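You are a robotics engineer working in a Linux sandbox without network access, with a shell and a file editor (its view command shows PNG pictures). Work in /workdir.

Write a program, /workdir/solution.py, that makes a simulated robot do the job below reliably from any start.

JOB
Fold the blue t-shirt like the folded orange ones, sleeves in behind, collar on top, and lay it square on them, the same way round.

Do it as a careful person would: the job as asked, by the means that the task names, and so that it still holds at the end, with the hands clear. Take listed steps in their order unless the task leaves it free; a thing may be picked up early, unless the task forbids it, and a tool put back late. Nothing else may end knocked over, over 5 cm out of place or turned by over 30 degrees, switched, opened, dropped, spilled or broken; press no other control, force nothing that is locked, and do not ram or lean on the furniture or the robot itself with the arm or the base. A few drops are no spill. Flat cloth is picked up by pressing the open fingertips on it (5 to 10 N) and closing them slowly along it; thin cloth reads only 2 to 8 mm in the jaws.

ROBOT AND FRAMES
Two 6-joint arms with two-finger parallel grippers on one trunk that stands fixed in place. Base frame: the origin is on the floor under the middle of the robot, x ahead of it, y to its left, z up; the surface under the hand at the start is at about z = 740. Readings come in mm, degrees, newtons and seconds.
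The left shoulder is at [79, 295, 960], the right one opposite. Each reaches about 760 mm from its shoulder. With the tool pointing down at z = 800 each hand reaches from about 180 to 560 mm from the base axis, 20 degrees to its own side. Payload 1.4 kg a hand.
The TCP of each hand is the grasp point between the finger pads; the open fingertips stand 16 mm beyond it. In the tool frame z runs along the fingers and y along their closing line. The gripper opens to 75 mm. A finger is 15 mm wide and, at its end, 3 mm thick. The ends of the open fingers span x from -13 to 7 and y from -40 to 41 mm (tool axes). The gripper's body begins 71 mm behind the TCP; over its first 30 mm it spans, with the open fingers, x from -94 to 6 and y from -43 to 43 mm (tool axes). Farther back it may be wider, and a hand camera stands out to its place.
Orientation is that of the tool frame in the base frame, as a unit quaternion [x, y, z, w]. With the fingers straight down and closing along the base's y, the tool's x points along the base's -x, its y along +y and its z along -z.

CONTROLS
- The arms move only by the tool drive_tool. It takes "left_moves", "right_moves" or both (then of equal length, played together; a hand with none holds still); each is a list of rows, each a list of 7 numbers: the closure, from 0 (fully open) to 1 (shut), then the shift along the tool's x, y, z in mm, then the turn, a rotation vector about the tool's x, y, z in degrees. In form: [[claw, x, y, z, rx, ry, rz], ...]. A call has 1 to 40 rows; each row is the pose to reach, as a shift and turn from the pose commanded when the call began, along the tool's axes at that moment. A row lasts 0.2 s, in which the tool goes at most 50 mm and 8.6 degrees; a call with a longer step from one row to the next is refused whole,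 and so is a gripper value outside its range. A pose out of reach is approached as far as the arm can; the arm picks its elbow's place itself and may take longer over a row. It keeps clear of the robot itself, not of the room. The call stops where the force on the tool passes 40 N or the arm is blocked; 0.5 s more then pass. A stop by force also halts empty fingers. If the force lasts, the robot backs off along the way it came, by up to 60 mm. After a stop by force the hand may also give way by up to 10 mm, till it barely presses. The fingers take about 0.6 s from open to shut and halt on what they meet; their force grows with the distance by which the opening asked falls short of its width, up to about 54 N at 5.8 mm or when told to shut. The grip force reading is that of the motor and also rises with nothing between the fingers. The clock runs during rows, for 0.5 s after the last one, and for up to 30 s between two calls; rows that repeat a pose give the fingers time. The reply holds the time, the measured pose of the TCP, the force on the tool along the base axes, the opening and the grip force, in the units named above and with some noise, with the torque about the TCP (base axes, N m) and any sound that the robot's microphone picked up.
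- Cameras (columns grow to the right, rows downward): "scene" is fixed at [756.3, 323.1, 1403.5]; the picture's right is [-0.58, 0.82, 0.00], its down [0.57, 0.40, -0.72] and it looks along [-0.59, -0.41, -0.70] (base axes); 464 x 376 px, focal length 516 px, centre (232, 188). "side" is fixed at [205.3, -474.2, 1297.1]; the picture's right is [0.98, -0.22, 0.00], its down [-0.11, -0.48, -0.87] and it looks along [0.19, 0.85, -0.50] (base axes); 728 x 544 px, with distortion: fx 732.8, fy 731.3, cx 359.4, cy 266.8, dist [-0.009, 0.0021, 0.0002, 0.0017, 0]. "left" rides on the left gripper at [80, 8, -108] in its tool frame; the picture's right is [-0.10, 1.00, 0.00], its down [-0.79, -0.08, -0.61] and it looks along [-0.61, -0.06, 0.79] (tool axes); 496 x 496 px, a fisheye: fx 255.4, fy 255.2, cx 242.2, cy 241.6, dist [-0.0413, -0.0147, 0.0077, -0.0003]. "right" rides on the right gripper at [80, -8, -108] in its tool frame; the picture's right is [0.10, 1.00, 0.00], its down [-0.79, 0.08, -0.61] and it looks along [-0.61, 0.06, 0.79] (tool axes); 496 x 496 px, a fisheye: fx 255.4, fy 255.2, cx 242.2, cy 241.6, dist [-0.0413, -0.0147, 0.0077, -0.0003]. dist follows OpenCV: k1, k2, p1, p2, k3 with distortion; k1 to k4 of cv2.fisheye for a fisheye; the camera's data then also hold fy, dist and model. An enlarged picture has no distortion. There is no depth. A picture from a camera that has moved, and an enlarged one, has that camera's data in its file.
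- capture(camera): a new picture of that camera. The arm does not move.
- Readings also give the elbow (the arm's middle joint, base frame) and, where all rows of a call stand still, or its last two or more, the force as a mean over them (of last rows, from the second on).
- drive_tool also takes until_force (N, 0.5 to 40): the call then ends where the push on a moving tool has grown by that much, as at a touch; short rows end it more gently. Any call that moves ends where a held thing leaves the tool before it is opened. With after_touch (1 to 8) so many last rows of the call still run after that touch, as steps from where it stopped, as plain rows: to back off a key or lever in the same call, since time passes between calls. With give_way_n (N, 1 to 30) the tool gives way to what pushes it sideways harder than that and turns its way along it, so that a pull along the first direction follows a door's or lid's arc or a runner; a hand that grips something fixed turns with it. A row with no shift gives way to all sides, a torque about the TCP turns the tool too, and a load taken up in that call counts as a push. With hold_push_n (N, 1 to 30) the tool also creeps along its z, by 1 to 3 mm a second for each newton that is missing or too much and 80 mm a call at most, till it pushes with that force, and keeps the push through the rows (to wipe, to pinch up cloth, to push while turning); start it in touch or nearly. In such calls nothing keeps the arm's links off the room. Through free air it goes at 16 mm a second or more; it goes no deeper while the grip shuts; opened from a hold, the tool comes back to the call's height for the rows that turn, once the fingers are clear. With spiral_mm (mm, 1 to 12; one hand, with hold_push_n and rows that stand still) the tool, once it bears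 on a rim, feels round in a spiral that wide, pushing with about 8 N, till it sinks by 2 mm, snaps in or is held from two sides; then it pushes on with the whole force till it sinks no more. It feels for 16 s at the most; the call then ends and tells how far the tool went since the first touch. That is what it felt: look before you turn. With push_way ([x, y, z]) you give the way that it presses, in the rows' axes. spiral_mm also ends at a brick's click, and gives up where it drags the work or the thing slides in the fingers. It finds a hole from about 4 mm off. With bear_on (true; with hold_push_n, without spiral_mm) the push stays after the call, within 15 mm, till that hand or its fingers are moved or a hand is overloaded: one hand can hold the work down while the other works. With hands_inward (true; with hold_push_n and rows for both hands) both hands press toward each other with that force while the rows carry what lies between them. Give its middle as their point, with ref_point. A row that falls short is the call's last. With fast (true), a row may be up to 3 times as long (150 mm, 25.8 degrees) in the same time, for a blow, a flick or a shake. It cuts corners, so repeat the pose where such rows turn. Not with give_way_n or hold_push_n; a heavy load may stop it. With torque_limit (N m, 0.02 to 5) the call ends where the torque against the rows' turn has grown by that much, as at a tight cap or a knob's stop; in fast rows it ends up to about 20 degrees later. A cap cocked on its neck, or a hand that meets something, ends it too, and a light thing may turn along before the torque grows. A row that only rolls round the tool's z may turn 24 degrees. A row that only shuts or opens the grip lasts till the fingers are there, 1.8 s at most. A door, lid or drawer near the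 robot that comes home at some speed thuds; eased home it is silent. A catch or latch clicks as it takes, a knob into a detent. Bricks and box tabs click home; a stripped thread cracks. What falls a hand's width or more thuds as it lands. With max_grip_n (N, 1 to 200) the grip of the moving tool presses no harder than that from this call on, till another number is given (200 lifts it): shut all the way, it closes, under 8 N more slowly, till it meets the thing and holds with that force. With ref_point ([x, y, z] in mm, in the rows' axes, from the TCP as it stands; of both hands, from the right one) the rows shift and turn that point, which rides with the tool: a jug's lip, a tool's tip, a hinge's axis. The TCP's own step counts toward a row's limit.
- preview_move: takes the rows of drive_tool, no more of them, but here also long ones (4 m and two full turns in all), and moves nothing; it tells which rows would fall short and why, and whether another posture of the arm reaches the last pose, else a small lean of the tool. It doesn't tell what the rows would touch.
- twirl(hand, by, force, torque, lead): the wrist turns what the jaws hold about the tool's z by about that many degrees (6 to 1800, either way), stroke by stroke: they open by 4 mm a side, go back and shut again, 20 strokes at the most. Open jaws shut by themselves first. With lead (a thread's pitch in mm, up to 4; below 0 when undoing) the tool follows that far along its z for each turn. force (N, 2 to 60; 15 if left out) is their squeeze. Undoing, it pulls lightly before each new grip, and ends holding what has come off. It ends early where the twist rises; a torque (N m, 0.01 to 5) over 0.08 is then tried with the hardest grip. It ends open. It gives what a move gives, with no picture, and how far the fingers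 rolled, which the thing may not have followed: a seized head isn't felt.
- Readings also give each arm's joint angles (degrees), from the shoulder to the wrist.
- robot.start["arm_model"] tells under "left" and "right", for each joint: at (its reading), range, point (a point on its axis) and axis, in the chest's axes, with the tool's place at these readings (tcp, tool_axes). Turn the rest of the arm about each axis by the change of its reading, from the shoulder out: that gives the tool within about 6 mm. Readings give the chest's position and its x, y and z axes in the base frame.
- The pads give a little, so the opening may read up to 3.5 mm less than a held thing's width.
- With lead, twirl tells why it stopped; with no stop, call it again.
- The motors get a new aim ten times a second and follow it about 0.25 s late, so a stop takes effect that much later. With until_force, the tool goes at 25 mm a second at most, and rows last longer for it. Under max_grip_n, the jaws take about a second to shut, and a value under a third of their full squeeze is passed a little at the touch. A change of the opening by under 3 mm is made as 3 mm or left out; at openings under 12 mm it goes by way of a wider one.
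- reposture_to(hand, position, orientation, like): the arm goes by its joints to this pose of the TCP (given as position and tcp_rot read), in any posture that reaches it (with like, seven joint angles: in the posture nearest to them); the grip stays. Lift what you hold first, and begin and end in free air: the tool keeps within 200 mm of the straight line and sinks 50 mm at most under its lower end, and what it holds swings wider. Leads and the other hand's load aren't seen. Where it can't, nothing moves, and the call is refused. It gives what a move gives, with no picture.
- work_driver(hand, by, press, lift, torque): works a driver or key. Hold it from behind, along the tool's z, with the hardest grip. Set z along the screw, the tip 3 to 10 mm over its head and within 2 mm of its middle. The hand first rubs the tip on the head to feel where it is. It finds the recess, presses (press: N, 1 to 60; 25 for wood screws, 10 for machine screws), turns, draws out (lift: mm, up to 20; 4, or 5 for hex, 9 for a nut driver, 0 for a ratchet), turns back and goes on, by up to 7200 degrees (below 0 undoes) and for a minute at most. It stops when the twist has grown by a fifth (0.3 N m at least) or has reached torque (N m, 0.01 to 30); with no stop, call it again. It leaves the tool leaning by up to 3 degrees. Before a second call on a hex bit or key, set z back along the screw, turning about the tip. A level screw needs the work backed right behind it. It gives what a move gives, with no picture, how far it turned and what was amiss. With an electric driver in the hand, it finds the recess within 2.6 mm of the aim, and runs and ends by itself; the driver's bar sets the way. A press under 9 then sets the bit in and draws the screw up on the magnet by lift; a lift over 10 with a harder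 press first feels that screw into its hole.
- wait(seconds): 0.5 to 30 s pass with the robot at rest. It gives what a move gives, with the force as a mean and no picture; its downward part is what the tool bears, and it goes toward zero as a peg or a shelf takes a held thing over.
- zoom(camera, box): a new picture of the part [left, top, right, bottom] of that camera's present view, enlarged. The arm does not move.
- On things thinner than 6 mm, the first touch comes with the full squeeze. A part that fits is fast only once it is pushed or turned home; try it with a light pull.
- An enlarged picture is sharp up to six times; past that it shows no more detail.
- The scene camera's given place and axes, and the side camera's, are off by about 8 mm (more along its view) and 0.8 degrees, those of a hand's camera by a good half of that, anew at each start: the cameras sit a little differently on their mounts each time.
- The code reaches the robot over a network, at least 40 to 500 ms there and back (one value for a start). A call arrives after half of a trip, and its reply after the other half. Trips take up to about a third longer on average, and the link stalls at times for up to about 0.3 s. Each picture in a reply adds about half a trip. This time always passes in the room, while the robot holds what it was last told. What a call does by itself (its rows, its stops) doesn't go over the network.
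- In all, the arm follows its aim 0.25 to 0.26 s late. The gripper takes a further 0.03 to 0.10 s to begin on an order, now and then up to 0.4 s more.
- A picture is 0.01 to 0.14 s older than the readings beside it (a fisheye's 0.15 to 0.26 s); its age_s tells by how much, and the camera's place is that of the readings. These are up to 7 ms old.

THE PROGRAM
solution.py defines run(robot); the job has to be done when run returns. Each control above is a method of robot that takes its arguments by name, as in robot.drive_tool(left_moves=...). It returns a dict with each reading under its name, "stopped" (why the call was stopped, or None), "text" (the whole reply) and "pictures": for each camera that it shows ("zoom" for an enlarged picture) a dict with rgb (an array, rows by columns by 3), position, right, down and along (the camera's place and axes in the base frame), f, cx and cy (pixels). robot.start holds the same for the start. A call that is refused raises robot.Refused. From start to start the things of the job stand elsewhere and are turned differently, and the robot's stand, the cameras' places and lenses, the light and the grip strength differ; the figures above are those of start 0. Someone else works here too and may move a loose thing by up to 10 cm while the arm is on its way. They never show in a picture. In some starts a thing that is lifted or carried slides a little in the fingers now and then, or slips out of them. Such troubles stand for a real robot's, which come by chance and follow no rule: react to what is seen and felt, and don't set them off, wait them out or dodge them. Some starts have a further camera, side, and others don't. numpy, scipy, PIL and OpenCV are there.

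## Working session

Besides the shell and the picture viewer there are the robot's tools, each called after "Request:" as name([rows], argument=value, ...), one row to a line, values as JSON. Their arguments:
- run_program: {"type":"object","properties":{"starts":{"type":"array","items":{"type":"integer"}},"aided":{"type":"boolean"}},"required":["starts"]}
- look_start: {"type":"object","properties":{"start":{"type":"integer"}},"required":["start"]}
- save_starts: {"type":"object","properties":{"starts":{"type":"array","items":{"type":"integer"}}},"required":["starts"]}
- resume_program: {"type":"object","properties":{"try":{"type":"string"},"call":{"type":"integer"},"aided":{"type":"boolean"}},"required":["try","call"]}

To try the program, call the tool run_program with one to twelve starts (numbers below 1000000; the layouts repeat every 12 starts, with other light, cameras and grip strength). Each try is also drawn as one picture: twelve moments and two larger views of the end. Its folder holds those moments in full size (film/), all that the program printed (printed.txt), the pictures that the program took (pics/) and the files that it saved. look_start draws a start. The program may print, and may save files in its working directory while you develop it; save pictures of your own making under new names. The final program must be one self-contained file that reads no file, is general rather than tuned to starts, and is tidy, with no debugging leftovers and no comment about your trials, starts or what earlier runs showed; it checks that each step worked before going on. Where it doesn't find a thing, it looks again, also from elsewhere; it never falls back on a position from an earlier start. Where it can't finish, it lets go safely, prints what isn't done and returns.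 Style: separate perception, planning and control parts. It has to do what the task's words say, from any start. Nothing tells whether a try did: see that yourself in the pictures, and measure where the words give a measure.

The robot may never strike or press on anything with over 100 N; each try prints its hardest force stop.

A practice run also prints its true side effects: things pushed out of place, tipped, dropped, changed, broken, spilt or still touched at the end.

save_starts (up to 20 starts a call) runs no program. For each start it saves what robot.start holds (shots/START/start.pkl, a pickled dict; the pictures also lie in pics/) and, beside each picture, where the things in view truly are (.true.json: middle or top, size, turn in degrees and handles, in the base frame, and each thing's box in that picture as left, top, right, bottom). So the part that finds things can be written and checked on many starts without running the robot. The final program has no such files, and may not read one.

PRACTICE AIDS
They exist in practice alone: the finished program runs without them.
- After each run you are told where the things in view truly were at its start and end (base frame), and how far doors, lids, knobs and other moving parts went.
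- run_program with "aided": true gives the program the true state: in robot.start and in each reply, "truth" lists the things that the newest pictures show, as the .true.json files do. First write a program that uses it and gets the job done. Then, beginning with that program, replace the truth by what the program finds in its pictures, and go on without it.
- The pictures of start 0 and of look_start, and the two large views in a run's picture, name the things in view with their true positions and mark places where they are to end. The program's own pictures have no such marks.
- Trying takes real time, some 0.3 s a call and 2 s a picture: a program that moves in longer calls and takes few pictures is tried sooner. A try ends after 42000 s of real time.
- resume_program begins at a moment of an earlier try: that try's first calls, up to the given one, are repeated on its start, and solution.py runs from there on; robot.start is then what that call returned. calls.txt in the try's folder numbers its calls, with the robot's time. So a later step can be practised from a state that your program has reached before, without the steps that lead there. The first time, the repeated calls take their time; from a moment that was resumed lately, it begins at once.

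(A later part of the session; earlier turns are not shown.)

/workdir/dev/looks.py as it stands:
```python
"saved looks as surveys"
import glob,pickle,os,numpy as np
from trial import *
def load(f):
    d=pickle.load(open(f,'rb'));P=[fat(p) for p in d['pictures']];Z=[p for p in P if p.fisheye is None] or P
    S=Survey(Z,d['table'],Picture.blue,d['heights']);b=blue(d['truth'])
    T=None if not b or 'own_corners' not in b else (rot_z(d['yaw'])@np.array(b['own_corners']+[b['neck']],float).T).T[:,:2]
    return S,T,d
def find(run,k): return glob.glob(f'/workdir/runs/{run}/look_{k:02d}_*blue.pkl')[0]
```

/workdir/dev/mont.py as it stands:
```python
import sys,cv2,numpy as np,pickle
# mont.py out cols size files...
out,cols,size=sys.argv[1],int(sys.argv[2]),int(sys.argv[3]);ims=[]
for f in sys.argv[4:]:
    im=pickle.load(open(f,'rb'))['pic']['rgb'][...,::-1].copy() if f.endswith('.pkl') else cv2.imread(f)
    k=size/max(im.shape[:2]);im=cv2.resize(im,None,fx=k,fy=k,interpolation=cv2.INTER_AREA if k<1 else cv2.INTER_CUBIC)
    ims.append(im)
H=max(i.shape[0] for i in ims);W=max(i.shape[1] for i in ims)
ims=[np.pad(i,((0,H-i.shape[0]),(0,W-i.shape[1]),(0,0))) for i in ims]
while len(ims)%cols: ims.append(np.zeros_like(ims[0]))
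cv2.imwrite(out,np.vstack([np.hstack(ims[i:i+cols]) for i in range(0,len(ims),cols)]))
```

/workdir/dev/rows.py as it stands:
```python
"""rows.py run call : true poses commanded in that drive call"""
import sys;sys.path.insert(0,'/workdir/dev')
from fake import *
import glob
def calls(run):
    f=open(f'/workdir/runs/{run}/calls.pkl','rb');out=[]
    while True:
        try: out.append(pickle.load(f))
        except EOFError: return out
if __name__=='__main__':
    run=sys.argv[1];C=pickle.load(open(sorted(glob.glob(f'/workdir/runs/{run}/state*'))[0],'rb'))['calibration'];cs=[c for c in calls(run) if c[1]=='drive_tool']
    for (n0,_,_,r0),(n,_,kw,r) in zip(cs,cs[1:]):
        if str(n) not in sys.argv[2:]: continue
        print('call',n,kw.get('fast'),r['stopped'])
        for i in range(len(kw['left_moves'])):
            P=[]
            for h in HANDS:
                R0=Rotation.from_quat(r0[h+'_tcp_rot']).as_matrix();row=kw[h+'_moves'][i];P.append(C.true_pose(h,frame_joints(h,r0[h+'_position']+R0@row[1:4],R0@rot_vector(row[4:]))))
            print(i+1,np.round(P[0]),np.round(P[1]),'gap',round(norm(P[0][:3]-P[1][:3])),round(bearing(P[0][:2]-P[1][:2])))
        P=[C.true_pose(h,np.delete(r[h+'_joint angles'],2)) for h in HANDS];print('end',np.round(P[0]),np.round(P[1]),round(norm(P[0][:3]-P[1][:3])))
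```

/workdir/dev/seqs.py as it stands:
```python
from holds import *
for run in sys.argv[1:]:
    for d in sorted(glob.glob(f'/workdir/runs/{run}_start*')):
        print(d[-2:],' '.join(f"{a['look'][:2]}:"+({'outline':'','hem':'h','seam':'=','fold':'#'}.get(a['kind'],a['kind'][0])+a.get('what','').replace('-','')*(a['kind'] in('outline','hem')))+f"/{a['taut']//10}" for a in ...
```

```bash
cd /workdir/dev; sed -n 323,339p ../runs/043_start160/log.txt | cut -c1-250; sed -n 393,409p ../runs/043_start160/log.txt | cut -c1-250; R=../runs/043_start160; python3 mont.py /tmp/m.png 4 420 $R/top_20* $R/top_21* $R/top_22* $R/top_23* $R/top_24* $R/top_25* $R/top_3[1-4]*
```

```text
>> HOLD fold 0.2 rank 0 up -1.0 ['l'] gap 402 slack True lay [360, -200] 0.0 364 4.8 left | first [('fold', 0.2), ('hem', 3.1), ('seam', 3.1), ('seam', 3.2), ('seam', 3.2)]
#328 drive_tool t=537.8 real=22/4967 rows=19 {'fast': True} L [292, -167, 764] F[4, -9, 7] w3.6 R [484, -526, 761] F[2, -2, 11] w5.4 
>> pinch ('l', [285, -162, -53, 10], 'err', [0, -2, 3], 3.6) ('r', [465, -521, -63, 0], 'err', [-5, -3, 7], 5.4)
#330 drive_tool t=540.8 real=36/5007 rows=10 {'fast': True} L [520, 9, 1155] F[-6, 3, -5] w3.3 R [532, -395, 1168] F[3, -2, 2] w4.2 
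#332 drive_tool t=542.1 real=15/5025 rows=2 {'fast': False} L [515, 24, 1165] F[-10, 4, -10] w3.3 R [533, -410, 1174] F[-3, 3, -2] w4.2 
>> taut 398 -> 435
#334 drive_tool t=544.4 real=15/5047 rows=5 {'fast': True} L [463, 15, 1162] F[-4, 4, -6] w3.3 R [469, -403, 1176] F[6, 0, 9] w4.2 
#336 drive_tool t=551.7 real=60/5110 rows=30 {'fast': True} L [312, 19, 853] F[0, 0, -1] w39.9 R [290, -414, 855] F[2, -5, -4] w40.2 
>> STEP tuck call 336 t 551.7
#338 drive_tool t=554.2 real=7/5118 rows=8 {'fast': True} L [251, 171, 1122] F[-1, 0, -1] w39.9 R [294, -246, 1126] F[0, 0, -1] w40.2 
#339 capture left real=1
#340 capture right real=1
#341 zoom left real=1
#342 zoom right real=1
>> LOOK 21_tuck_blue area 115606 print 5700 cut False centre [446, -215] {'top_z': 763.0, 'lies_open': 0.65}
>> lie score 731 origin [380, -200] angle 75 wings 0.99 0.65 face True
>> PRINT flaws [0.2 1.1 0.3 0.  0.6] -72.0 -3.0
>> HOLD fold 1.0 rank 0 up -1.0 ['l'] gap 404 slack True lay [360, -200] 0.0 369 4.9 left | first [('fold', 1.0), ('seam', 3.0), ('seam', 3.1), ('seam', 3.1), ('hem', 3.1)]
#390 drive_tool t=638.7 real=30/5744 rows=19 {'fast': True} L [274, -179, 764] F[-2, 4, 8] w5.4 R [480, -536, 761] F[0, 0, 9] w7.5 
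>> pinch ('l', [269, -173, -53, 10], 'err', [-2, -2, 3], 5.4) ('r', [452, -534, -63, 0], 'err', [5, 1, 7], 7.5)
#392 drive_tool t=641.7 real=35/5782 rows=10 {'fast': True} L [522, 11, 1158] F[9, -7, 7] w3.6 R [533, -396, 1178] F[-10, 4, -11] w3.9 
#394 drive_tool t=643.0 real=12/5796 rows=2 {'fast': False} L [519, 28, 1167] F[-1, -1, -2] w3.6 R [532, -412, 1176] F[3, -1, 2] w3.9 
>> taut 400 -> 444
#396 drive_tool t=645.5 real=25/5829 rows=5 {'fast': True} L [470, 19, 1169] F[6, -6, 7] w3.3 R [469, -407, 1190] F[3, 0, 8] w3.9 
#398 drive_tool t=652.5 real=88/5920 rows=30 {'fast': True} L [314, 17, 855] F[3, -2, -2] w39.9 R [330, -423, 850] F[0, 1, -2] w39.9 
>> STEP tuck call 398 t 652.5
#400 drive_tool t=655.0 real=10/5931 rows=8 {'fast': True} L [248, 176, 1124] F[0, 0, 0] w39.9 R [300, -241, 1124] F[-5, -1, -8] w39.9 
#401 capture left real=1
#402 capture right real=1
#403 zoom left real=1
#404 zoom right real=1
>> LOOK 25_tuck_blue area 133237 print 5756 cut False centre [474, -206] {'top_z': 760.0, 'lies_open': 0.74}
>> lie score 760 origin [424, -198] angle 84 wings 1.0 0.52 face True
>> PRINT flaws [0.2 0.8 0.2 0.  0.5] -12.0 7.0
```

View /tmp/m.png

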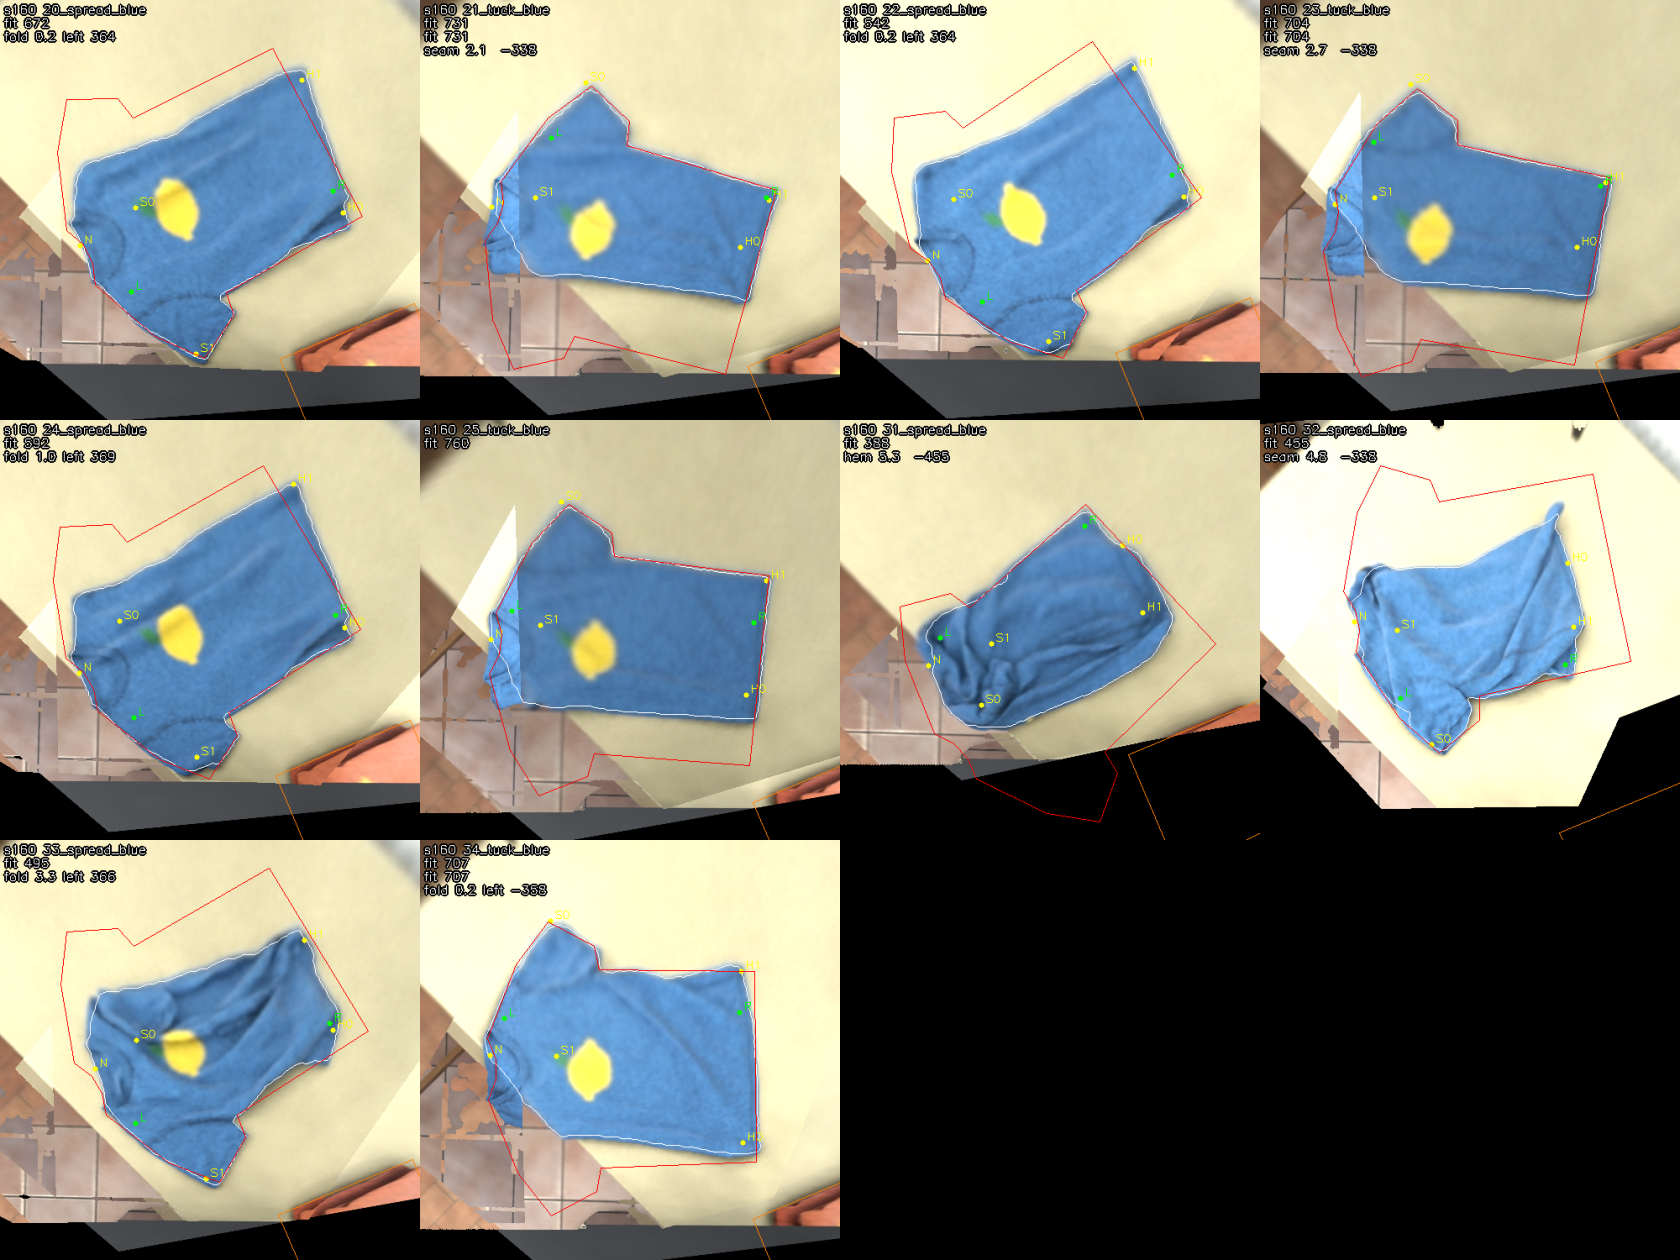

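```bash
cd /workdir/dev; python3 rows.py 043_start160 330 336 398 | sed 's/\. */ /g; s/  */ /g'
```

```text
call 330 True None
1 [ 292 -176 800 -53 14 -1 ] [ 467 -524 799 -63 1 1 ] gap 390 117
2 [ 292 -175 830 -53 15 -1 ] [ 466 -523 829 -63 1 1 ] gap 390 117
3 [ 291 -174 850 -53 19 -3 ] [ 466 -523 849 -63 1 1 ] gap 391 117
4 [ 319 -147 911 -57 24 -1 ] [ 473 -509 910 -66 4 4 ] gap 394 113
5 [ 347 -120 972 -60 29 1 ] [ 480 -496 972 -70 8 8 ] gap 398 110
6 [ 375 -95 1032 -63 36 7 ] [ 486 -481 1034 -73 13 17 ] gap 402 106
7 [ 403 -69 1093 -66 42 13 ] [ 492 -466 1095 -76 17 26 ] gap 407 103
8 [ 432 -47 1133 -68 47 21 ] [ 499 -450 1136 -79 17 32 ] gap 409 99
9 [ 461 -24 1173 -71 51 30 ] [ 505 -434 1177 -83 16 38 ] gap 412 96
10 [ 521 13 1172 -76 47 44 ] [ 519 -400 1177 -89 9 40 ] gap 413 90
end [ 525 -2 1135 -80 40 42 ] [ 522 -400 1141 -89 8 37 ] 398
call 336 True None
1 [ 530 2 1130 -82 36 41 ] [ 513 -418 1138 -99 4 39 ] gap 420 88
2 [ 593 -7 1117 -83 39 52 ] [ 567 -425 1126 -98 5 44 ] gap 419 86
3 [ 656 -16 1109 -85 41 63 ] [ 621 -432 1118 -96 6 49 ] gap 417 85
4 [ 719 -25 1108 -86 43 75 ] [ 674 -438 1118 -94 9 59 ] gap 416 84
5 [ 719 -25 1108 -86 43 75 ] [ 674 -438 1118 -94 9 59 ] gap 416 84
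6 [ 719 -25 1108 -86 43 75 ] [ 674 -438 1118 -94 9 59 ] gap 416 84
7 [ 719 -25 1108 -86 43 75 ] [ 674 -438 1118 -94 9 59 ] gap 416 84
8 [ 719 -25 1088 -86 43 73 ] [ 674 -438 1098 -94 9 57 ] gap 416 84
9 [ 718 -25 1068 -86 43 73 ] [ 674 -438 1078 -94 8 54 ] gap 416 84
10 [ 691 -22 1051 -86 39 65 ] [ 647 -436 1061 -94 7 47 ] gap 417 84
11 [ 665 -19 1035 -86 36 57 ] [ 621 -435 1045 -94 7 41 ] gap 417 84
12 [ 638 -17 1019 -86 32 50 ] [ 594 -433 1028 -94 6 34 ] gap 418 84
13 [609 -14 990 -86 28 43 ] [ 565 -431 999 -94 5 30 ] gap 419 84
14 [580 -11 960 -86 24 37 ] [ 537 -429 969 -94 4 25 ] gap 420 84
15 [551 -8 931 -86 20 31 ] [ 508 -427 939 -94 4 21 ] gap 421 84
16 [522 -5 902 -86 16 24 ] [ 479 -425 910 -94 3 17 ] gap 422 84
17 [493 -2 872 -86 12 18 ] [ 450 -422 880 -94 2 13 ] gap 423 84
18 [464 1 843 -86 8 12 ] [ 422 -420 850 -94 1 8 ] gap 423 84
19 [435 4 814 -86 4 5 ] [ 393 -418 821 -94 1 4 ] gap 424 84
20 [406 7 785 -86 -0 -1 ] [ 364 -416 791 -94 0 -0 ] gap 425 84
21 [387 9 771 -86 -0 -1 ] [ 346 -415 777 -94 0 -0 ] gap 426 84
22 [369 11 757 -86 -0 -1 ] [ 328 -414 763 -94 0 -0 ] gap 426 84
23 [350 12 744 -86 -0 -1 ] [ 309 -412 750 -94 0 -0 ] gap 427 84
24 [340 13 744 -86 -0 -1 ] [ 299 -412 750 -94 -0 -0 ] gap 427 84
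25 [330 14 744 -86 -0 -1 ] [ 289 -411 750 -94 -0 -0 ] gap 427 84
26 [330 14 744 -86 -0 -1 ] [ 289 -411 750 -94 -0 -0 ] gap 427 84
27 [313 16 744 -86 -0 -1 ] [ 272 -410 750 -94 -0 -0 ] gap 428 84
28 [296 18 745 -86 -0 -1 ] [ 254 -408 750 -94 -0 -0 ] gap 428 84
29 [296 18 775 -86 -0 -1 ] [ 255 -408 780 -94 -0 -0 ] gap 428 84
30 [297 18 835 -86 -0 -1 ] [ 255 -408 840 -94 -0 -0 ] gap 428 84
end [305 23 835 -85 1 -0 ] [ 267 -407 841 -95 -1 0 ] 432
call 398 True None
1 [ 539 14 1137 -81 36 41 ] [ 528 -415 1152 -89 10 40 ] gap 430 89
2 [ 603 13 1125 -81 39 51 ] [ 593 -414 1141 -89 11 50 ] gap 428 89
3 [ 668 12 1116 -81 43 61 ] [ 657 -413 1135 -89 12 60 ] gap 426 89
4 [ 732 11 1114 -81 46 72 ] [ 722 -412 1136 -88 13 70 ] gap 424 89
5 [ 732 11 1114 -81 46 72 ] [ 722 -412 1136 -88 13 70 ] gap 424 89
6 [ 732 11 1114 -81 46 72 ] [ 722 -412 1136 -88 13 70 ] gap 424 89
7 [ 732 11 1114 -81 46 72 ] [ 722 -412 1136 -88 13 70 ] gap 424 89
8 [ 732 11 1094 -81 46 72 ] [ 722 -412 1116 -88 13 67 ] gap 424 89
9 [ 731 11 1074 -81 46 71 ] [ 722 -412 1096 -88 12 65 ] gap 424 89
10 [ 704 12 1058 -81 42 64 ] [ 696 -413 1079 -89 11 58 ] gap 425 89
11 [ 677 12 1042 -81 38 56 ] [ 669 -414 1062 -89 10 52 ] gap 426 89
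12 [ 650 12 1026 -81 35 48 ] [ 643 -414 1045 -89 10 45 ] gap 427 89
13 [620 13 996 -81 30 42 ] [ 614 -415 1014 -89 8 39 ] gap 428 89
14 [590 13 966 -81 26 36 ] [ 585 -415 983 -89 7 34 ] gap 429 89
15 [561 14 937 -81 22 30 ] [ 557 -416 952 -89 6 28 ] gap 430 89
16 [531 14 907 -81 17 23 ] [ 528 -417 921 -89 5 23 ] gap 431 90
17 [501 14 877 -81 13 17 ] [ 499 -417 890 -89 4 17 ] gap 432 90
18 [471 15 847 -81 9 11 ] [ 470 -418 859 -89 3 12 ] gap 433 90
19 [441 15 817 -81 4 5 ] [ 442 -418 829 -89 1 6 ] gap 434 90
20 [411 15 787 -81 -0 -1 ] [ 413 -419 798 -89 0 1 ] gap 435 90
21 [393 16 774 -81 -0 -1 ] [ 395 -420 783 -89 0 1 ] gap 435 90
22 [374 16 760 -81 -0 -1 ] [ 377 -420 769 -89 0 1 ] gap 436 90
23 [355 16 747 -81 -0 -1 ] [ 358 -420 755 -89 0 1 ] gap 437 90
24 [345 16 747 -81 -0 -1 ] [ 348 -420 755 -89 0 1 ] gap 437 90
25 [335 17 747 -81 -0 -1 ] [ 339 -421 755 -89 0 1 ] gap 437 90
26 [335 17 747 -81 -0 -1 ] [ 339 -421 755 -89 0 1 ] gap 437 90
27 [318 17 747 -81 -0 -1 ] [ 321 -421 754 -89 0 1 ] gap 438 90
28 [300 17 748 -81 -0 -1 ] [ 304 -421 754 -89 0 1 ] gap 438 90
29 [301 17 778 -81 -0 -1 ] [ 303 -421 784 -89 0 1 ] gap 438 90
30 [302 17 838 -81 -0 -1 ] [ 302 -421 844 -89 0 1 ] gap 438 90
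end [307 21 837 -80 0 -0 ] [ 307 -417 835 -90 -1 1 ] 438
```

```bash
cd /workdir/dev; python3 seqs.py 043 | cut -c1-420; R=../runs/043_start148; python3 mont.py /tmp/m.png 7 280 $(ls $R/top_*blue* | head -42)
```

```text
47 02:H0S1/39 03:S0x/29 04:H0N/43 05:hH1S0/31 06:hH0H1/18 07:=/41 08:H1S0/32 09:=/37 10:#/43 11:#/44 12:#/44 13:=/43 14:#/44 15:=/41 16:#/45
48 02:H0x/0 05:H0x/38 06:H1x/38 07:H0S1/38 08:=/36 09:=/43 10:H1S0/39 11:H0N/46 12:=/40 13:Nx/44 14:=/38 15:#/42 16:S0x/35 17:Nx/39 19:S0x/42 20:xx/28 21:Nx/34 22:xx/23 23:hS0x/24 24:H1S0/31 25:hNS1/30 26:=/37 27:H0S1/38 28:H1S0/38 29:hH0H1/18 30:S1x/34 31:hH0H1/34 32:hNS1/29 33:H0H1/24 34:H0S1/33 35:H0N/39 36:H1S0/28 37:H0S1/31 38:hH1S0/23 39:=/31
49 06:H0S1/41 07:H1S1/51 08:H1x/44 09:=/43 10:hH0H1/28 11:=/33 12:#/42 13:=/42 16:#/45
52 03:Nx/23 04:hS0x/20 05:=/37 06:H1x/46 07:H1S0/24 09:H1x/42 10:H0x/34 11:H1N/52 12:S0x/21 13:hNS1/24 14:hH0H1/25 15:=/31 16:=/41 17:#/44 18:=/42 21:#/43 22:=/43 25:#/44
53 02:H0S1/37 03:S0x/30 04:hH1S0/23 05:H0S1/27 06:hH0H1/22 07:NS0/22 08:hH0H1/27 09:=/38 10:#/44
54 02:H0S1/39 03:S0x/18 04:H0S0/46 05:hNS1/25 06:=/36 07:hxx/14 08:hH1x/27 09:NS1/27 10:S0S1/37 11:H1S0/23 12:hH0S1/26 13:=/29 14:hH0H1/24 15:=/37 16:=/39 17:#/43
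60 05:H1x/43 06:S0S1/34 07:S0x/28 08:hNS1/29 09:=/37 10:hH0S1/39 11:hH0H1/29 12:=/37 13:NS1/21 14:hH0H1/28 15:=/37 16:H0x/27 17:H1x/27 18:=/40 19:=/42 20:#/43 21:=/41 22:#/44 23:=/43 24:#/44 26:H1x/44 27:=/38 28:H1S0/36 29:=/42 30:S0x/31 31:hNx/34 32:=/36 33:#/45 34:#/44 38:xx/11 39:hH0x/28 40:H1x/28
61 08:H0S1/40 09:hH1S0/16 10:H0S1/29 11:NS0/33 12:hH0H1/28 13:=/37 14:=/37 15:#/43 97:H0S0/48 98:S0S1/45 99:H0S0/52 10:S1x/24 10:H1x/39 10:H0S1/36 10:H1S0/33 10:hH0H1/25 10:=/33 10:S0S1/42 10:hH0H1/27 10:=/31 11:#/42 11:=/41 11:#/44
64 03:S1x/22 04:hH0H1/21 05:=/44 06:H1S0/32 07:hNS1/19 08:=/45 09:hH0H1/18 10:H1N/40 11:H0S1/38 12:=/39 13:H1S1/49 14:NS0/31 15:hH0H1/29 16:=/37 17:#/44
72 04:H0N/37 05:H1S0/40 06:=/44 07:hS0S1/30 08:=/0 09:hH0H1/24 10:=/29 11:xx/33 12:H0H1/28 13:NS1/27 14:hH0H1/19 15:=/35 16:hH1x/30 17:=/37 18:H0S1/34 19:S0S1/47 20:hH0H1/34 21:=/33 22:H1S0/38 23:=/45 24:=/42 25:#/44 26:#/45 27:#/43 28:=/41 29:#/43 30:=/42 31:#/44 32:=/43 33:#/44 34:=/43 35:#/42 36:=/44 37:#/43 38:=/42 39:#/44 40:=/40 41:#/43 45:=/43
73 12:H0S1/40 13:S0x/31 14:H0H1/19 15:NS1/21 16:hH0H1/23 17:=/36 18:=/41 21:#/43 22:=/41 23:#/44 26:xx/11 27:H0x/12 28:H1S0/36 29:S0S1/33 30:hH0H1/31 31:=/30 32:H0S1/34 33:=/38 34:=/40 35:#/44 38:H1x/22 39:hH1x/26 40:xx/15 41:Nx/27 42:H0S0/35 43:Nx/40 44:S1x/44 45:NS0/21 46:H0S1/35 47:S0x/31 48:H0H1/29
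76 03:S1x/23 04:hH1x/27 05:=/34 06:=/42 07:#/43 08:=/43 09:#/45
```

View /tmp/m.png

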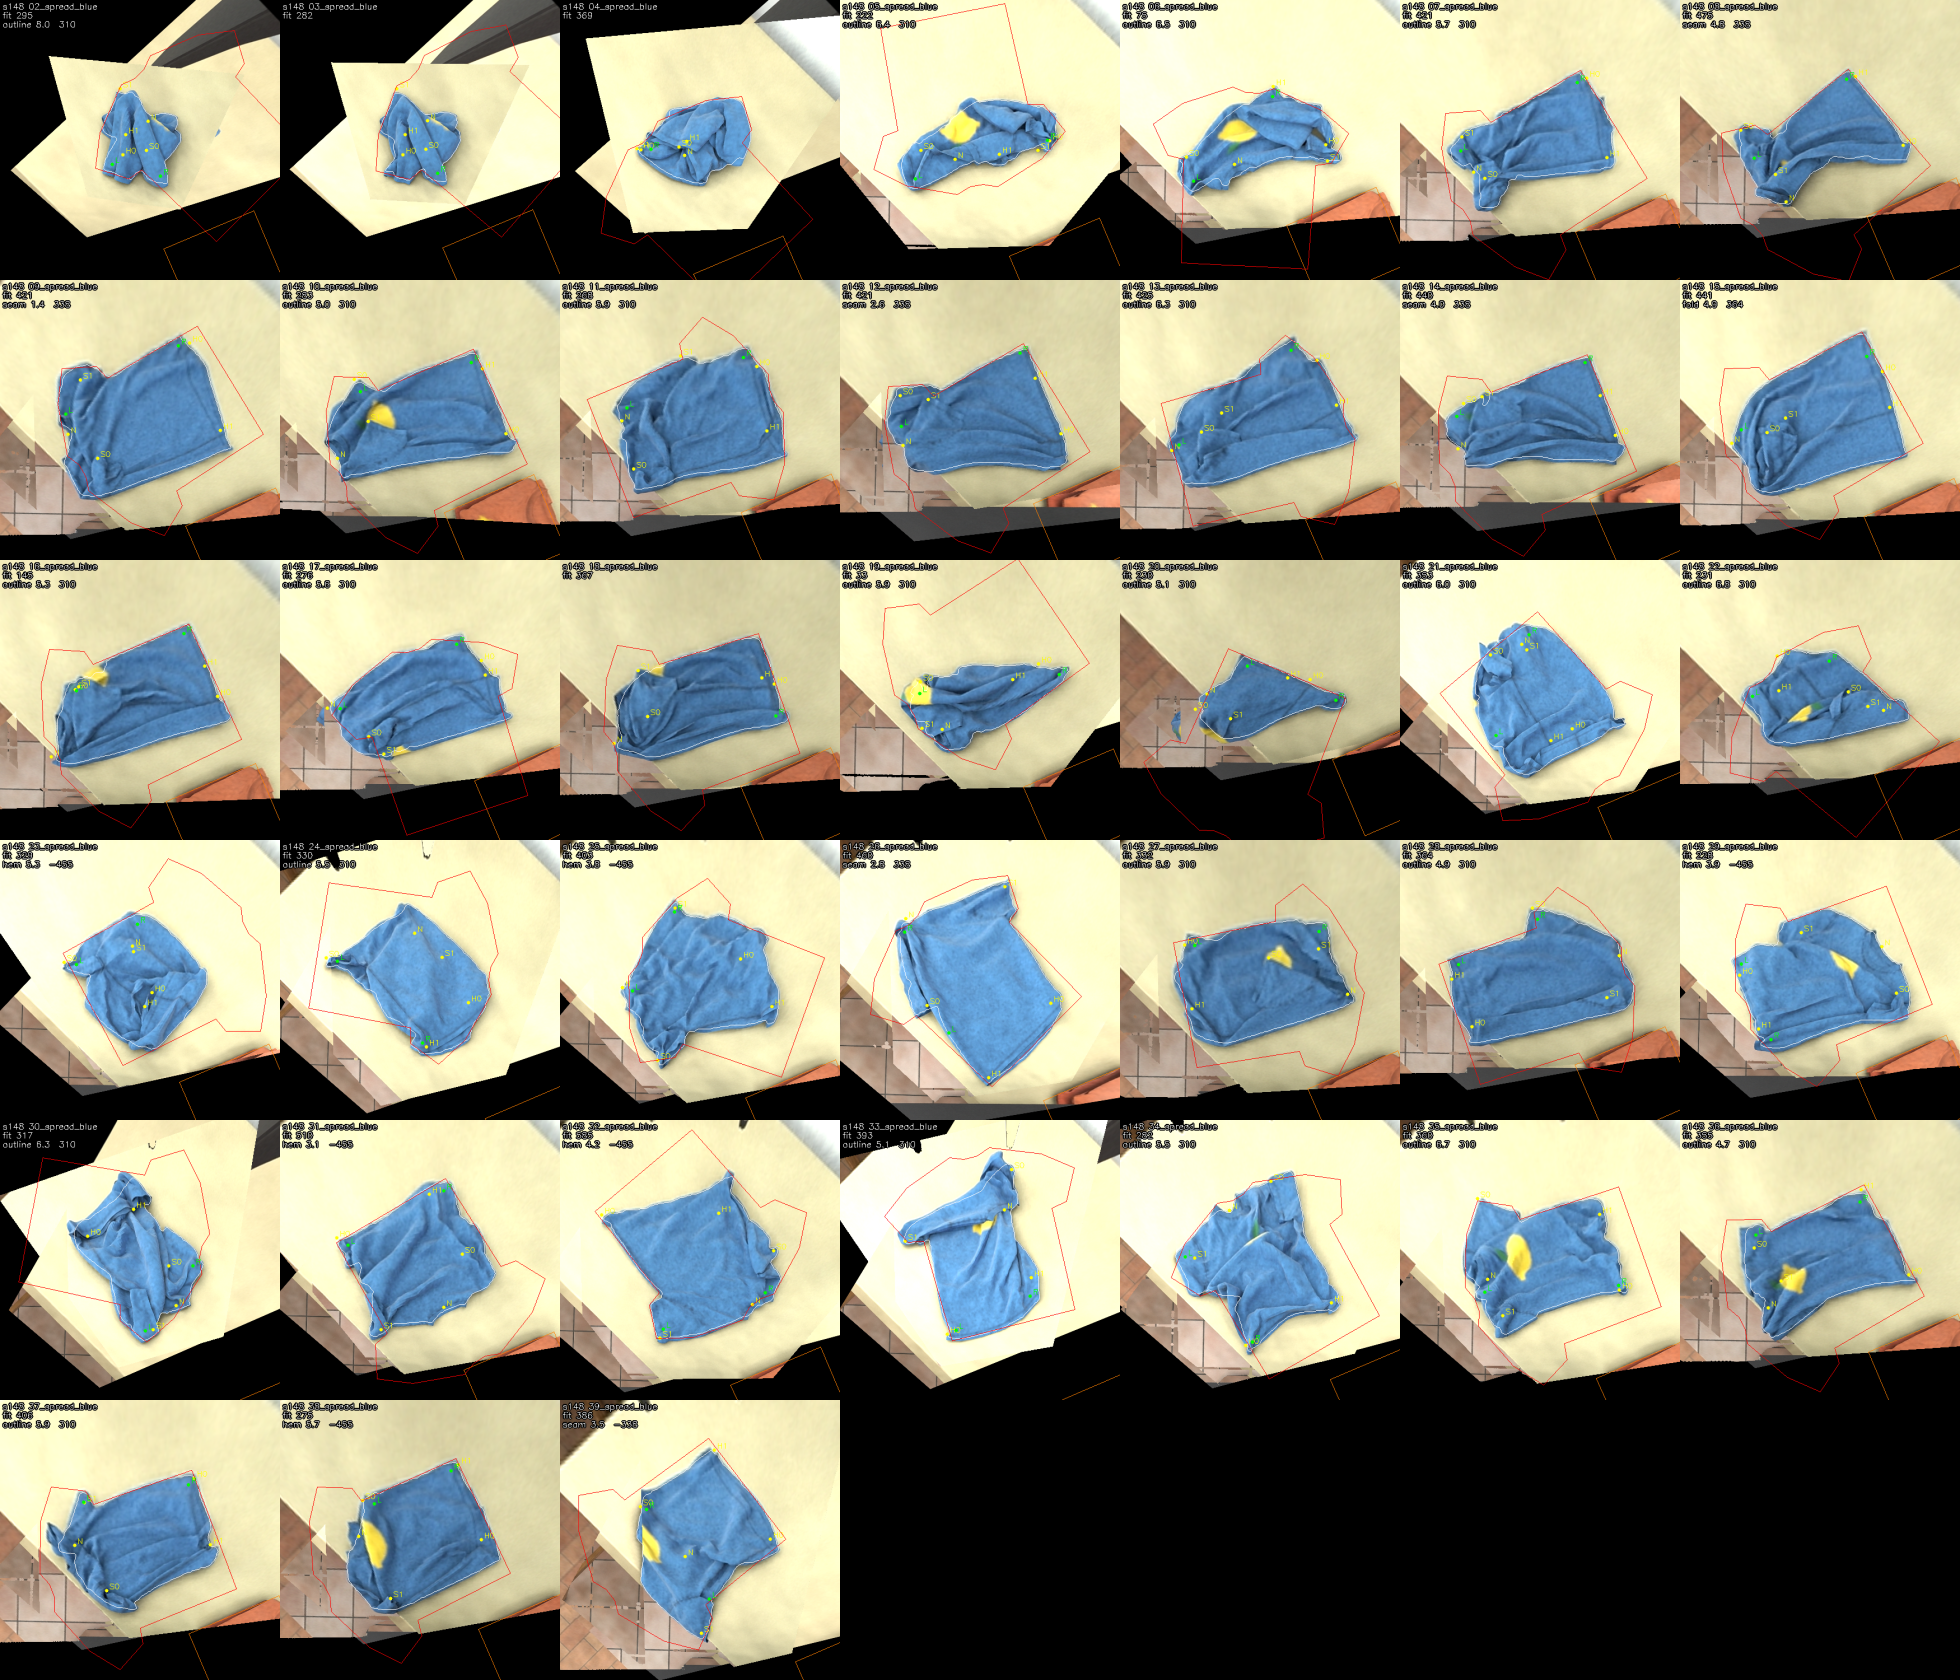

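```bash
cd /workdir/runs; for s in 148 160 172 152 164 176 149 161 173 147 153; do echo "== $s"; grep "HOLD" 043_start$s/log.txt | sed -E 's/>> HOLD ([a-z]+) .* lay (\[.*\]) ([-0-9.]+) ([-0-9]+) ([0-9.]+) (\w+) .*/\1 \2 \3 \4/' | sort | uniq -c | sort -rn | head -6 | awk '{$1=$1};1' | tr '\n' ';'; echo; done; cat ../dev/geo.py | head -30
```

```text
== 148
22 outline [340, -340] 15.0 310;5 hem [660, -200] 20.0 -455;4 seam [360, -340] 15.0 338;3 >> NO HOLD;1 seam [540, -280] 25.0 -338;1 seam [360, -360] 20.0 338;
== 160
10 outline [340, -340] 15.0 310;6 seam [540, -280] 25.0 -338;3 hem [660, -200] 20.0 -455;3 >> NO HOLD;2 seam [340, -360] 15.0 338;2 hem [640, -240] 25.0 -455;
== 172
9 seam [540, -260] 30.0 -338;8 outline [340, -340] 15.0 310;5 hem [660, -200] 20.0 -455;4 fold [340, -200] 0.0 376;3 seam [340, -360] 15.0 338;2 fold [340, -200] 0.0 357;
== 152
5 outline [320, -280] 10.0 350;3 hem [660, -200] 20.0 -455;2 seam [560, -280] 10.0 -368;2 seam [340, -300] 15.0 368;2 outline [340, -300] 10.0 310;1 seam [560, -260] 10.0 -366;
== 164
6 outline [340, -300] 10.0 310;4 hem [660, -200] 20.0 -455;1 seam [560, -280] 10.0 -368;1 seam [360, -320] 15.0 338;1 seam [340, -320] 10.0 338;1 seam [340, -300] 10.0 368;
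== 176
2 seam [560, -280] 10.0 -368;1 seam [340, -300] 10.0 338;1 outline [340, -300] 10.0 310;1 hem [660, -200] 20.0 -455;1 fold [360, -200] 0.0 364;1 fold [340, -200] -5.0 360;
== 149
2 seam [560, 280] -10.0 -368;1 seam [360, 340] -15.0 338;1 outline [320, 320] -10.0 310;1 outline [320, 300] -10.0 310;1 outline [320, 280] -5.0 310;1 hem [660, 200] -20.0 -455;
== 161
5 outline [300, 300] -5.0 310;4 seam [560, 280] -10.0 -368;4 outline [320, 320] -10.0 310;2 hem [660, 200] -20.0 -455;2 hem [640, 220] -20.0 -455;2 fold [340, 200] -5.0 366;
== 173
19 outline [340, 320] -15.0 310;3 seam [340, 300] -15.0 368;3 hem [660, 200] -20.0 -455;2 seam [560, 280] -10.0 -368;1 seam [560, 260] -10.0 -368;1 fold [340, 220] 5.0 342;
== 147
4 outline [340, 40] 0.0 350;3 seam [580, 160] -5.0 -393;2 hem [680, 20] 0.0 -480;1 seam [580, 140] -5.0 -393;1 fold [500, 140] -10.0 -362;1 fold [360, 40] 10.0 364;
== 153
4 outline [300, 40] 0.0 385;3 hem [660, 40] 5.0 -480;1 seam [580, 160] -5.0 -393;1 fold [340, 80] 10.0 364;
"geometry of layouts: reach of both arms on the table"
import sys;sys.path.insert(0,'/workdir/dev')
from looks import *
import trial;trial.said=lambda *a:0
ST={4:'032_start40/state_032_spread',5:'032_start41/state_028_spread',8:'018_start32/state_028_spread'}
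def planner(state):
    d=pickle.load(open(f'/workdir/runs/{state}.pkl','rb'));sp=Space(d['calibration'],replace(d['pile'],length=244,width=215));return Planner(sp,sp.pile),d
class Map:
    def __init__(s,P,k=.5):
        s.k=k;g=Grid((-150,-800),(850,800),1/k);pts=g.points.reshape(-1,2);im=np.full((len(pts),3),255,np.uint8);on=P.table.outside(pts)<0;im[on]=(215,230,235)
        for c,h in zip((0,2),HANDS):
            r=P.reach(h,0);o=outward(h,pts);im[(r.cost(pts,o)<.8)&on,c]-=50;im[(r.cost(pts,o+90,o-90)<.8)&on,c]-=50
        im[(pts[:,0]<163)&(abs(pts[:,1])<437)]=150
        s.im=im.reshape(*g.shape,3).transpose(1,0,2)[::-1,::-1].copy()
        for x in range(0,801,100): s.poly([(x,-800),(x,800)],(200,200,200));s.text((x,790),x)
        for y in range(-800,801,100): s.poly([(-150,y),(850,y)],(200,200,200));s.text((-140,y),y)
        s.box(P.space.pile,(0,128,255))
    def Q(s,p): p=np.asarray(p,float)[...,:2];return np.round(np.stack([800-p[...,1],850-p[...,0]],-1)*s.k).astype(np.int32)
    def poly(s,p,c,w=1): cv2.polylines(s.im,[s.Q(p)],True,c,w)
    def text(s,p,t,c=(0,0,0)): cv2.putText(s.im,str(t),tuple(s.Q(p).tolist()),0,.4,c,1)
    def box(s,b,c,w=2): s.poly(b.corners(),c,w);s.poly([b.centre,b.point(b.length/2,0)],c,w)
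if __name__=='__main__':
    I=[]
    for n,st in ST.items():
        P,d=planner(st);m=Map(P,.42);h=P.home;m.poly([h.span.place(x) for x in HANDS],(255,0,0),2);m.text(d['whereabouts'],'heap');print(n,rect(P.table),h,rect(P.space.pile),P.stacking_cost(P.space.pile));m.box(P.berth,(0,0,255),1);I.append(m.im)
    cv2.imwrite('/tmp/m.png',np.hstack(I))
```

```bash
cd /workdir/dev; cat rp.py; cat ../src/c_tshirt.py
```

```text
"replay a spreading step offline: rp.py run_dir look_no"
import sys;sys.path.insert(0,'/workdir/dev')
from fake import *
import trial,glob
from trial import *
sys.modules['trial'].said=lambda *a:print('  ',*a)
class Replay(Job):
    def __init__(s,run,look):
        f=glob.glob(f'/workdir/runs/{run}/look_{look:02d}*')[0];s.L=L=pickle.load(open(f,'rb'))
        st=[x for x in sorted(glob.glob(f'/workdir/runs/{run}/state_*')) if int(x.split('state_')[1][:3])<L['call']][-1];d=pickle.load(open(st,'rb'))
        s.fake=F=Fake(0);F.verbose=False;F.p=dict(zip(HANDS,d['aims']));F.start.update(F.reply());super().__init__(F)
        s.calibration=s.arms.calibration=s.space.calibration=d['calibration'];s.space.pile=d['pile'];s.arms.row=d['row'];s.pile_home=d.get('pile_home') or d['pile'];s.planner=Planner(s.space,s.pile_home);s.laid=L['laid'];s.whereabouts=d['whereabouts']
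        if s.laid and (not hasattr(s.laid,'kind') or os.environ.get('KIND')): s.laid.kind=os.environ.get('KIND','outline')
    def look_at_shirt(s,heights=FLAT):
        with s.arms.route() as r: r.move({h:survey_pose(h,s.whereabouts) for h in HANDS},QUICK)
        return sol.Survey([fat(p) for p in s.L['pictures']],s.L['table'],Picture.blue,heights)
    def pinch(s,poses,*a): print('   pinch',*[f0(p) for p in poses.values()]);super().pinch(poses,*a)
    def pull_taut(s,span,height): print("   hang",f0(s.arms.row.poses));return span.gap+30
    def look_at_pile(s,p): pass
    def shove(s,t): print('   shove',t.pusher,rect(t.end));super().shove(t)
if __name__=='__main__':
    if os.environ.get('WHY'): import why
    J=Replay(sys.argv[1],int(sys.argv[2]));t=time.time();print(getattr(J,(sys.argv[3:]or['spread'])[0])().__name__,round(time.time()-t),'s')


# The shirt spread out, in its own axes: u runs across it, v from the hem to the collar.
HEM_CORNER, ARMPIT, CUFF, SLEEVE_TIP = (170.0, 0.0), (177.0, 278.0), (219.0, 286.0), (262.0, 368.0)
SHOULDER, COLLAR_SIDE, NAPE, PRINT = (186.0, 427.0), (55.0, 478.0), (18.0, 464.0), (0.0, 307.0)
HALF_SHIRT = np.array([HEM_CORNER, ARMPIT, CUFF, SLEEVE_TIP, SHOULDER, COLLAR_SIDE, NAPE])
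SHIRT = np.vstack([HALF_SHIRT, HALF_SHIRT[::-1] * [-1, 1]])
PRINT_AREA = 6700.0
SHIRT_MIDDLE = np.array([0.0, 240.0])


def filled(grid, *polygons):
    image = np.zeros(grid.shape, np.uint8)
    for polygon in polygons:
        cv2.fillPoly(image, [np.round(grid.to_cells(polygon) * 16).astype(np.int32)], 1, shift=4)
    return image > 0


@dataclass
class Spread:
    """The shirt lying flat, its middle at `origin` and its collar toward `angle`."""
    origin: np.ndarray
    angle: float
    score: float = 0.0

    @property
    def up(self):
        return heading(self.angle)

    @property
    def across(self):
        return -left_of(self.up)

    def on_table(self, own):
        return self.origin + (np.asarray(own, float) - SHIRT_MIDDLE) @ np.array([self.across, self.up])

    def own(self, points):
        return SHIRT_MIDDLE + (points - self.origin) @ np.array([self.across, self.up]).T


@dataclass
class Laid:
    """How the shirt was last laid down: the kind of hold, where it was let go, how thick it was there, which way it
    trails, and how many times running each of those ends has been held."""
    kind: str
    ends: np.ndarray
    thicknesses: np.ndarray
    trail: np.ndarray
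    counts: tuple = (1, 1)

    @property
    def gap(self):
        return norm(self.ends[0] - self.ends[1])

    def depth(self, points):
        return (points - self.ends[0]) @ self.trail

    def times_held(self, points):
        return (norm(points[:, None] - self.ends) < 80) @ np.array(self.counts)


SHIRT_GRID = Grid((-600, -400), (600, 900), CELL)


def fit_spread(survey, laid):
    """The flat shirt that covers the cloth and shares the most of its outline. Where the cloth was held, its outline
    tells little; where it hung lowest, nothing can be turned in. The printed front may have slid sideways."""
    def trust(points):
        return np.clip(laid.depth(points) / 90, 0.3, 1) if laid else np.ones(points.shape[:-1])

    shirt = Shape(SHIRT_GRID, filled(SHIRT_GRID, SHIRT))
    rim, outline = resample(SHIRT, 10.0), survey.outline[::3]
    scene, stamp = Grid(survey.centre - 560, survey.centre + 560, 8.0), Grid((-340, -340), (348, 348), 8.0)
    distance = survey.shape.outside(scene.points)
    near = (trust(scene.points) * np.exp(-(distance / 12) ** 2)).astype(np.float32)
    edge = (abs(distance) < 4).astype(np.float32)
    guesses = []
    for angle in range(0, 360, 5):
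        beyond = shirt.outside(Spread(np.zeros(2), angle).own(stamp.points))
        gain = cv2.matchTemplate(near, (abs(beyond) < 4).astype(np.float32), cv2.TM_CCORR)
        loss = cv2.matchTemplate(edge, np.clip(beyond / 20 - 0.5, 0, 1.5).astype(np.float32), cv2.TM_CCORR)
        _, score, _, cell = cv2.minMaxLoc(gain - loss)
        guesses.append(Spread(scene.to_world(cell) + 340, angle, score))
    scores = np.array([guess.score for guess in guesses])
    peaks = [g for g, top in zip(guesses, ndimage.maximum_filter1d(scores, 5, mode="wrap")) if g.score == top]

    def misses(x, weights):
        spread = Spread(x[:2], x[2])
        return weights * survey.shape.outside(spread.on_table(rim)), np.maximum(shirt.outside(spread.own(outline)), 0)

    fits = []
    for guess in sorted(peaks, key=lambda guess: -guess.score)[:10]:
        x = least_squares(lambda x: np.concatenate(misses(x, trust(guess.on_table(rim)) > 0.6)), np.r_[guess.origin, guess.angle],
                          loss="arctan", f_scale=9.0, x_scale=[4, 4, 1], max_nfev=20).x
        spread = Spread(x[:2], x[2])
        off_rim, uncovered = misses(x, 1.0)
        spread.score = (10.0 * trust(spread.on_table(rim)) @ np.exp(-(off_rim / 9) ** 2)
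                        - 12.0 * np.clip(uncovered / 20 - 0.5, 0, 1.5).sum())
        if laid:
            spread.score -= 2.0 * max(laid.depth(spread.on_table(SHIRT)).max() - laid.depth(outline).max() - 45, 0)
        if survey.print_area > 2000:
            spread.score -= 6.0 * np.clip(norm((spread.own(survey.print_centre) - PRINT) * [0.55, 1]) - 25, 0, 80)
        fits.append(spread)
    return max(fits, key=lambda spread: spread.score)


def top_edge(u):
    return np.interp(abs(u), *np.array([NAPE, COLLAR_SIDE, SHOULDER, SLEEVE_TIP]).T)


class Lie:
    """How the shirt lies: the flat shirt that fits it best, and where the cloth falls short of that."""

    def __init__(self, survey, laid):
        self.survey, self.spread = survey, fit_spread(survey, laid)
        self.trust = self.spread.score + np.interp(survey.area, [50e3, 110e3, 135e3], [-150, 0, 250])
        self.known = self.trust > 385

    def miss(self, own):
        """How far these points of the flat shirt lie outside the cloth."""
        points = self.spread.on_table(own)
        return self.survey.shape.outside(points) * self.survey.borne(points)

    def line(self, hem, top):
        """Where the line from u = `hem` on the hem to u = `top` on the top edge truly ends, and how far off. An end
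        at the table's edge is taken a little farther in."""
        ends = self.spread.on_table([(hem, 0.0), (top, top_edge(top))])
        way = unit(ends[1] - ends[0])
        found = ends[0] + self.survey.shape.stretch(ends[0], way)[:, None] * way
        inset = np.clip(self.survey.table.outside(found) + 12, 0, 14)
        return found + np.outer(inset * [1, -1], way), norm(found - ends)

    def hem_corner(self, side):
        """How far from the middle the cloth has its lowest corner on this side."""
        own = self.spread.own(self.survey.outline) * [side, 1]
        return own[np.argmax(own @ [1, -1.2]), 0]

    def wing(self, side):
        """The share of the sleeve and flank on this side that lies spread out."""
        wing = SHIRT_GRID.points[filled(SHIRT_GRID, SHIRT) & (side * SHIRT_GRID.points[..., 0] > 115)]
        return np.mean(self.miss(wing[::7]) < 5)

    def panel_flaw(self, low, high):
        """By how much the hem or the top edge is out of place between u = `low` and u = `high`."""
        u = np.linspace(low, high, 25)
        return max(np.percentile(abs(self.miss(np.c_[u, v])), 90) for v in (0 * u, top_edge(u)))


def hem_doubt(survey, first, second):
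    """How unlike the hem the outline is from one corner to the next: that is smooth and straight, of a known length,
    square at both ends and far from the print."""
    outline, length = np.roll(survey.outline, -first.index, 0), norm(second.tip - first.tip)
    count, way = (second.index - first.index) % len(outline), unit(second.tip - first.tip)
    if not 230 < length < 400 or count * OUTLINE_STEP > 1.35 * length:
        return np.inf
    bulge, steps = (outline[4:count - 3] - first.tip) @ left_of(way), np.arange(count - 7)
    flanks = outline[[-25, (count + 25) % len(outline)]] - [first.tip, second.tip]
    misses = [(length - 322) / (28 if length > 322 else 65), np.std(bulge - np.polyval(np.polyfit(steps, bulge, 2), steps)) / 3,
              max(bulge.max(), -bulge.min() - 8) / 22, *wrap(bearing(flanks) - bearing(way) - 90) / 23,
              max(80 - first.sharpness, 80 - second.sharpness, 0) / 35]
    if survey.face_up:
        misses.append(((survey.print_centre - first.tip) @ left_of(way) - 290) / 100)
    return np.square(misses).sum()


def strip_flaw(survey, strip):
    """How far the shirt with both sides folded in is from being straight and even; one is as much as will do."""
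    middles, across = [strip.point(share * strip.length, 0) for share in (-0.42, 0.0, 0.4)], left_of(strip.along)
    sides = np.array([middle + survey.shape.stretch(middle, across)[:, None] * across for middle in middles])
    misses = abs(norm(sides[:, 1] - sides[:, 0]) - [197, 183, 187]) * survey.borne(sides).all(1)
    return max(abs(strip.length - 467) / 38, *misses / [28, 16, 26],
               strip.outside(survey.outline).max() / 24, abs(strip.local(survey.print_centre)[1]) / 25)


def packet_flaw(survey, packet, pile):
    """Likewise for the folded shirt: its size against the pile's, what juts out or is missing, its print's place, creases."""
    size = np.ptp(survey.bounds(packet), axis=0)
    return max(*abs(size - [pile.length, pile.width]) / 24, packet.outside(survey.outline).max() / 15,
               (1 - survey.area / size.prod()) / 0.15, *abs(packet.local(survey.print_centre) - [-52, 0]) / 25,
               survey.crease_area(packet.point(packet.length / 2, 0)) / 400)


def stack_flaw(survey, pile):
    """Likewise for how the folded shirt's edges lie to those of the pile."""
    return abs(survey.bounds(pile) - np.outer([-0.5, 0.5], [pile.length, pile.width])).max() / 22
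```

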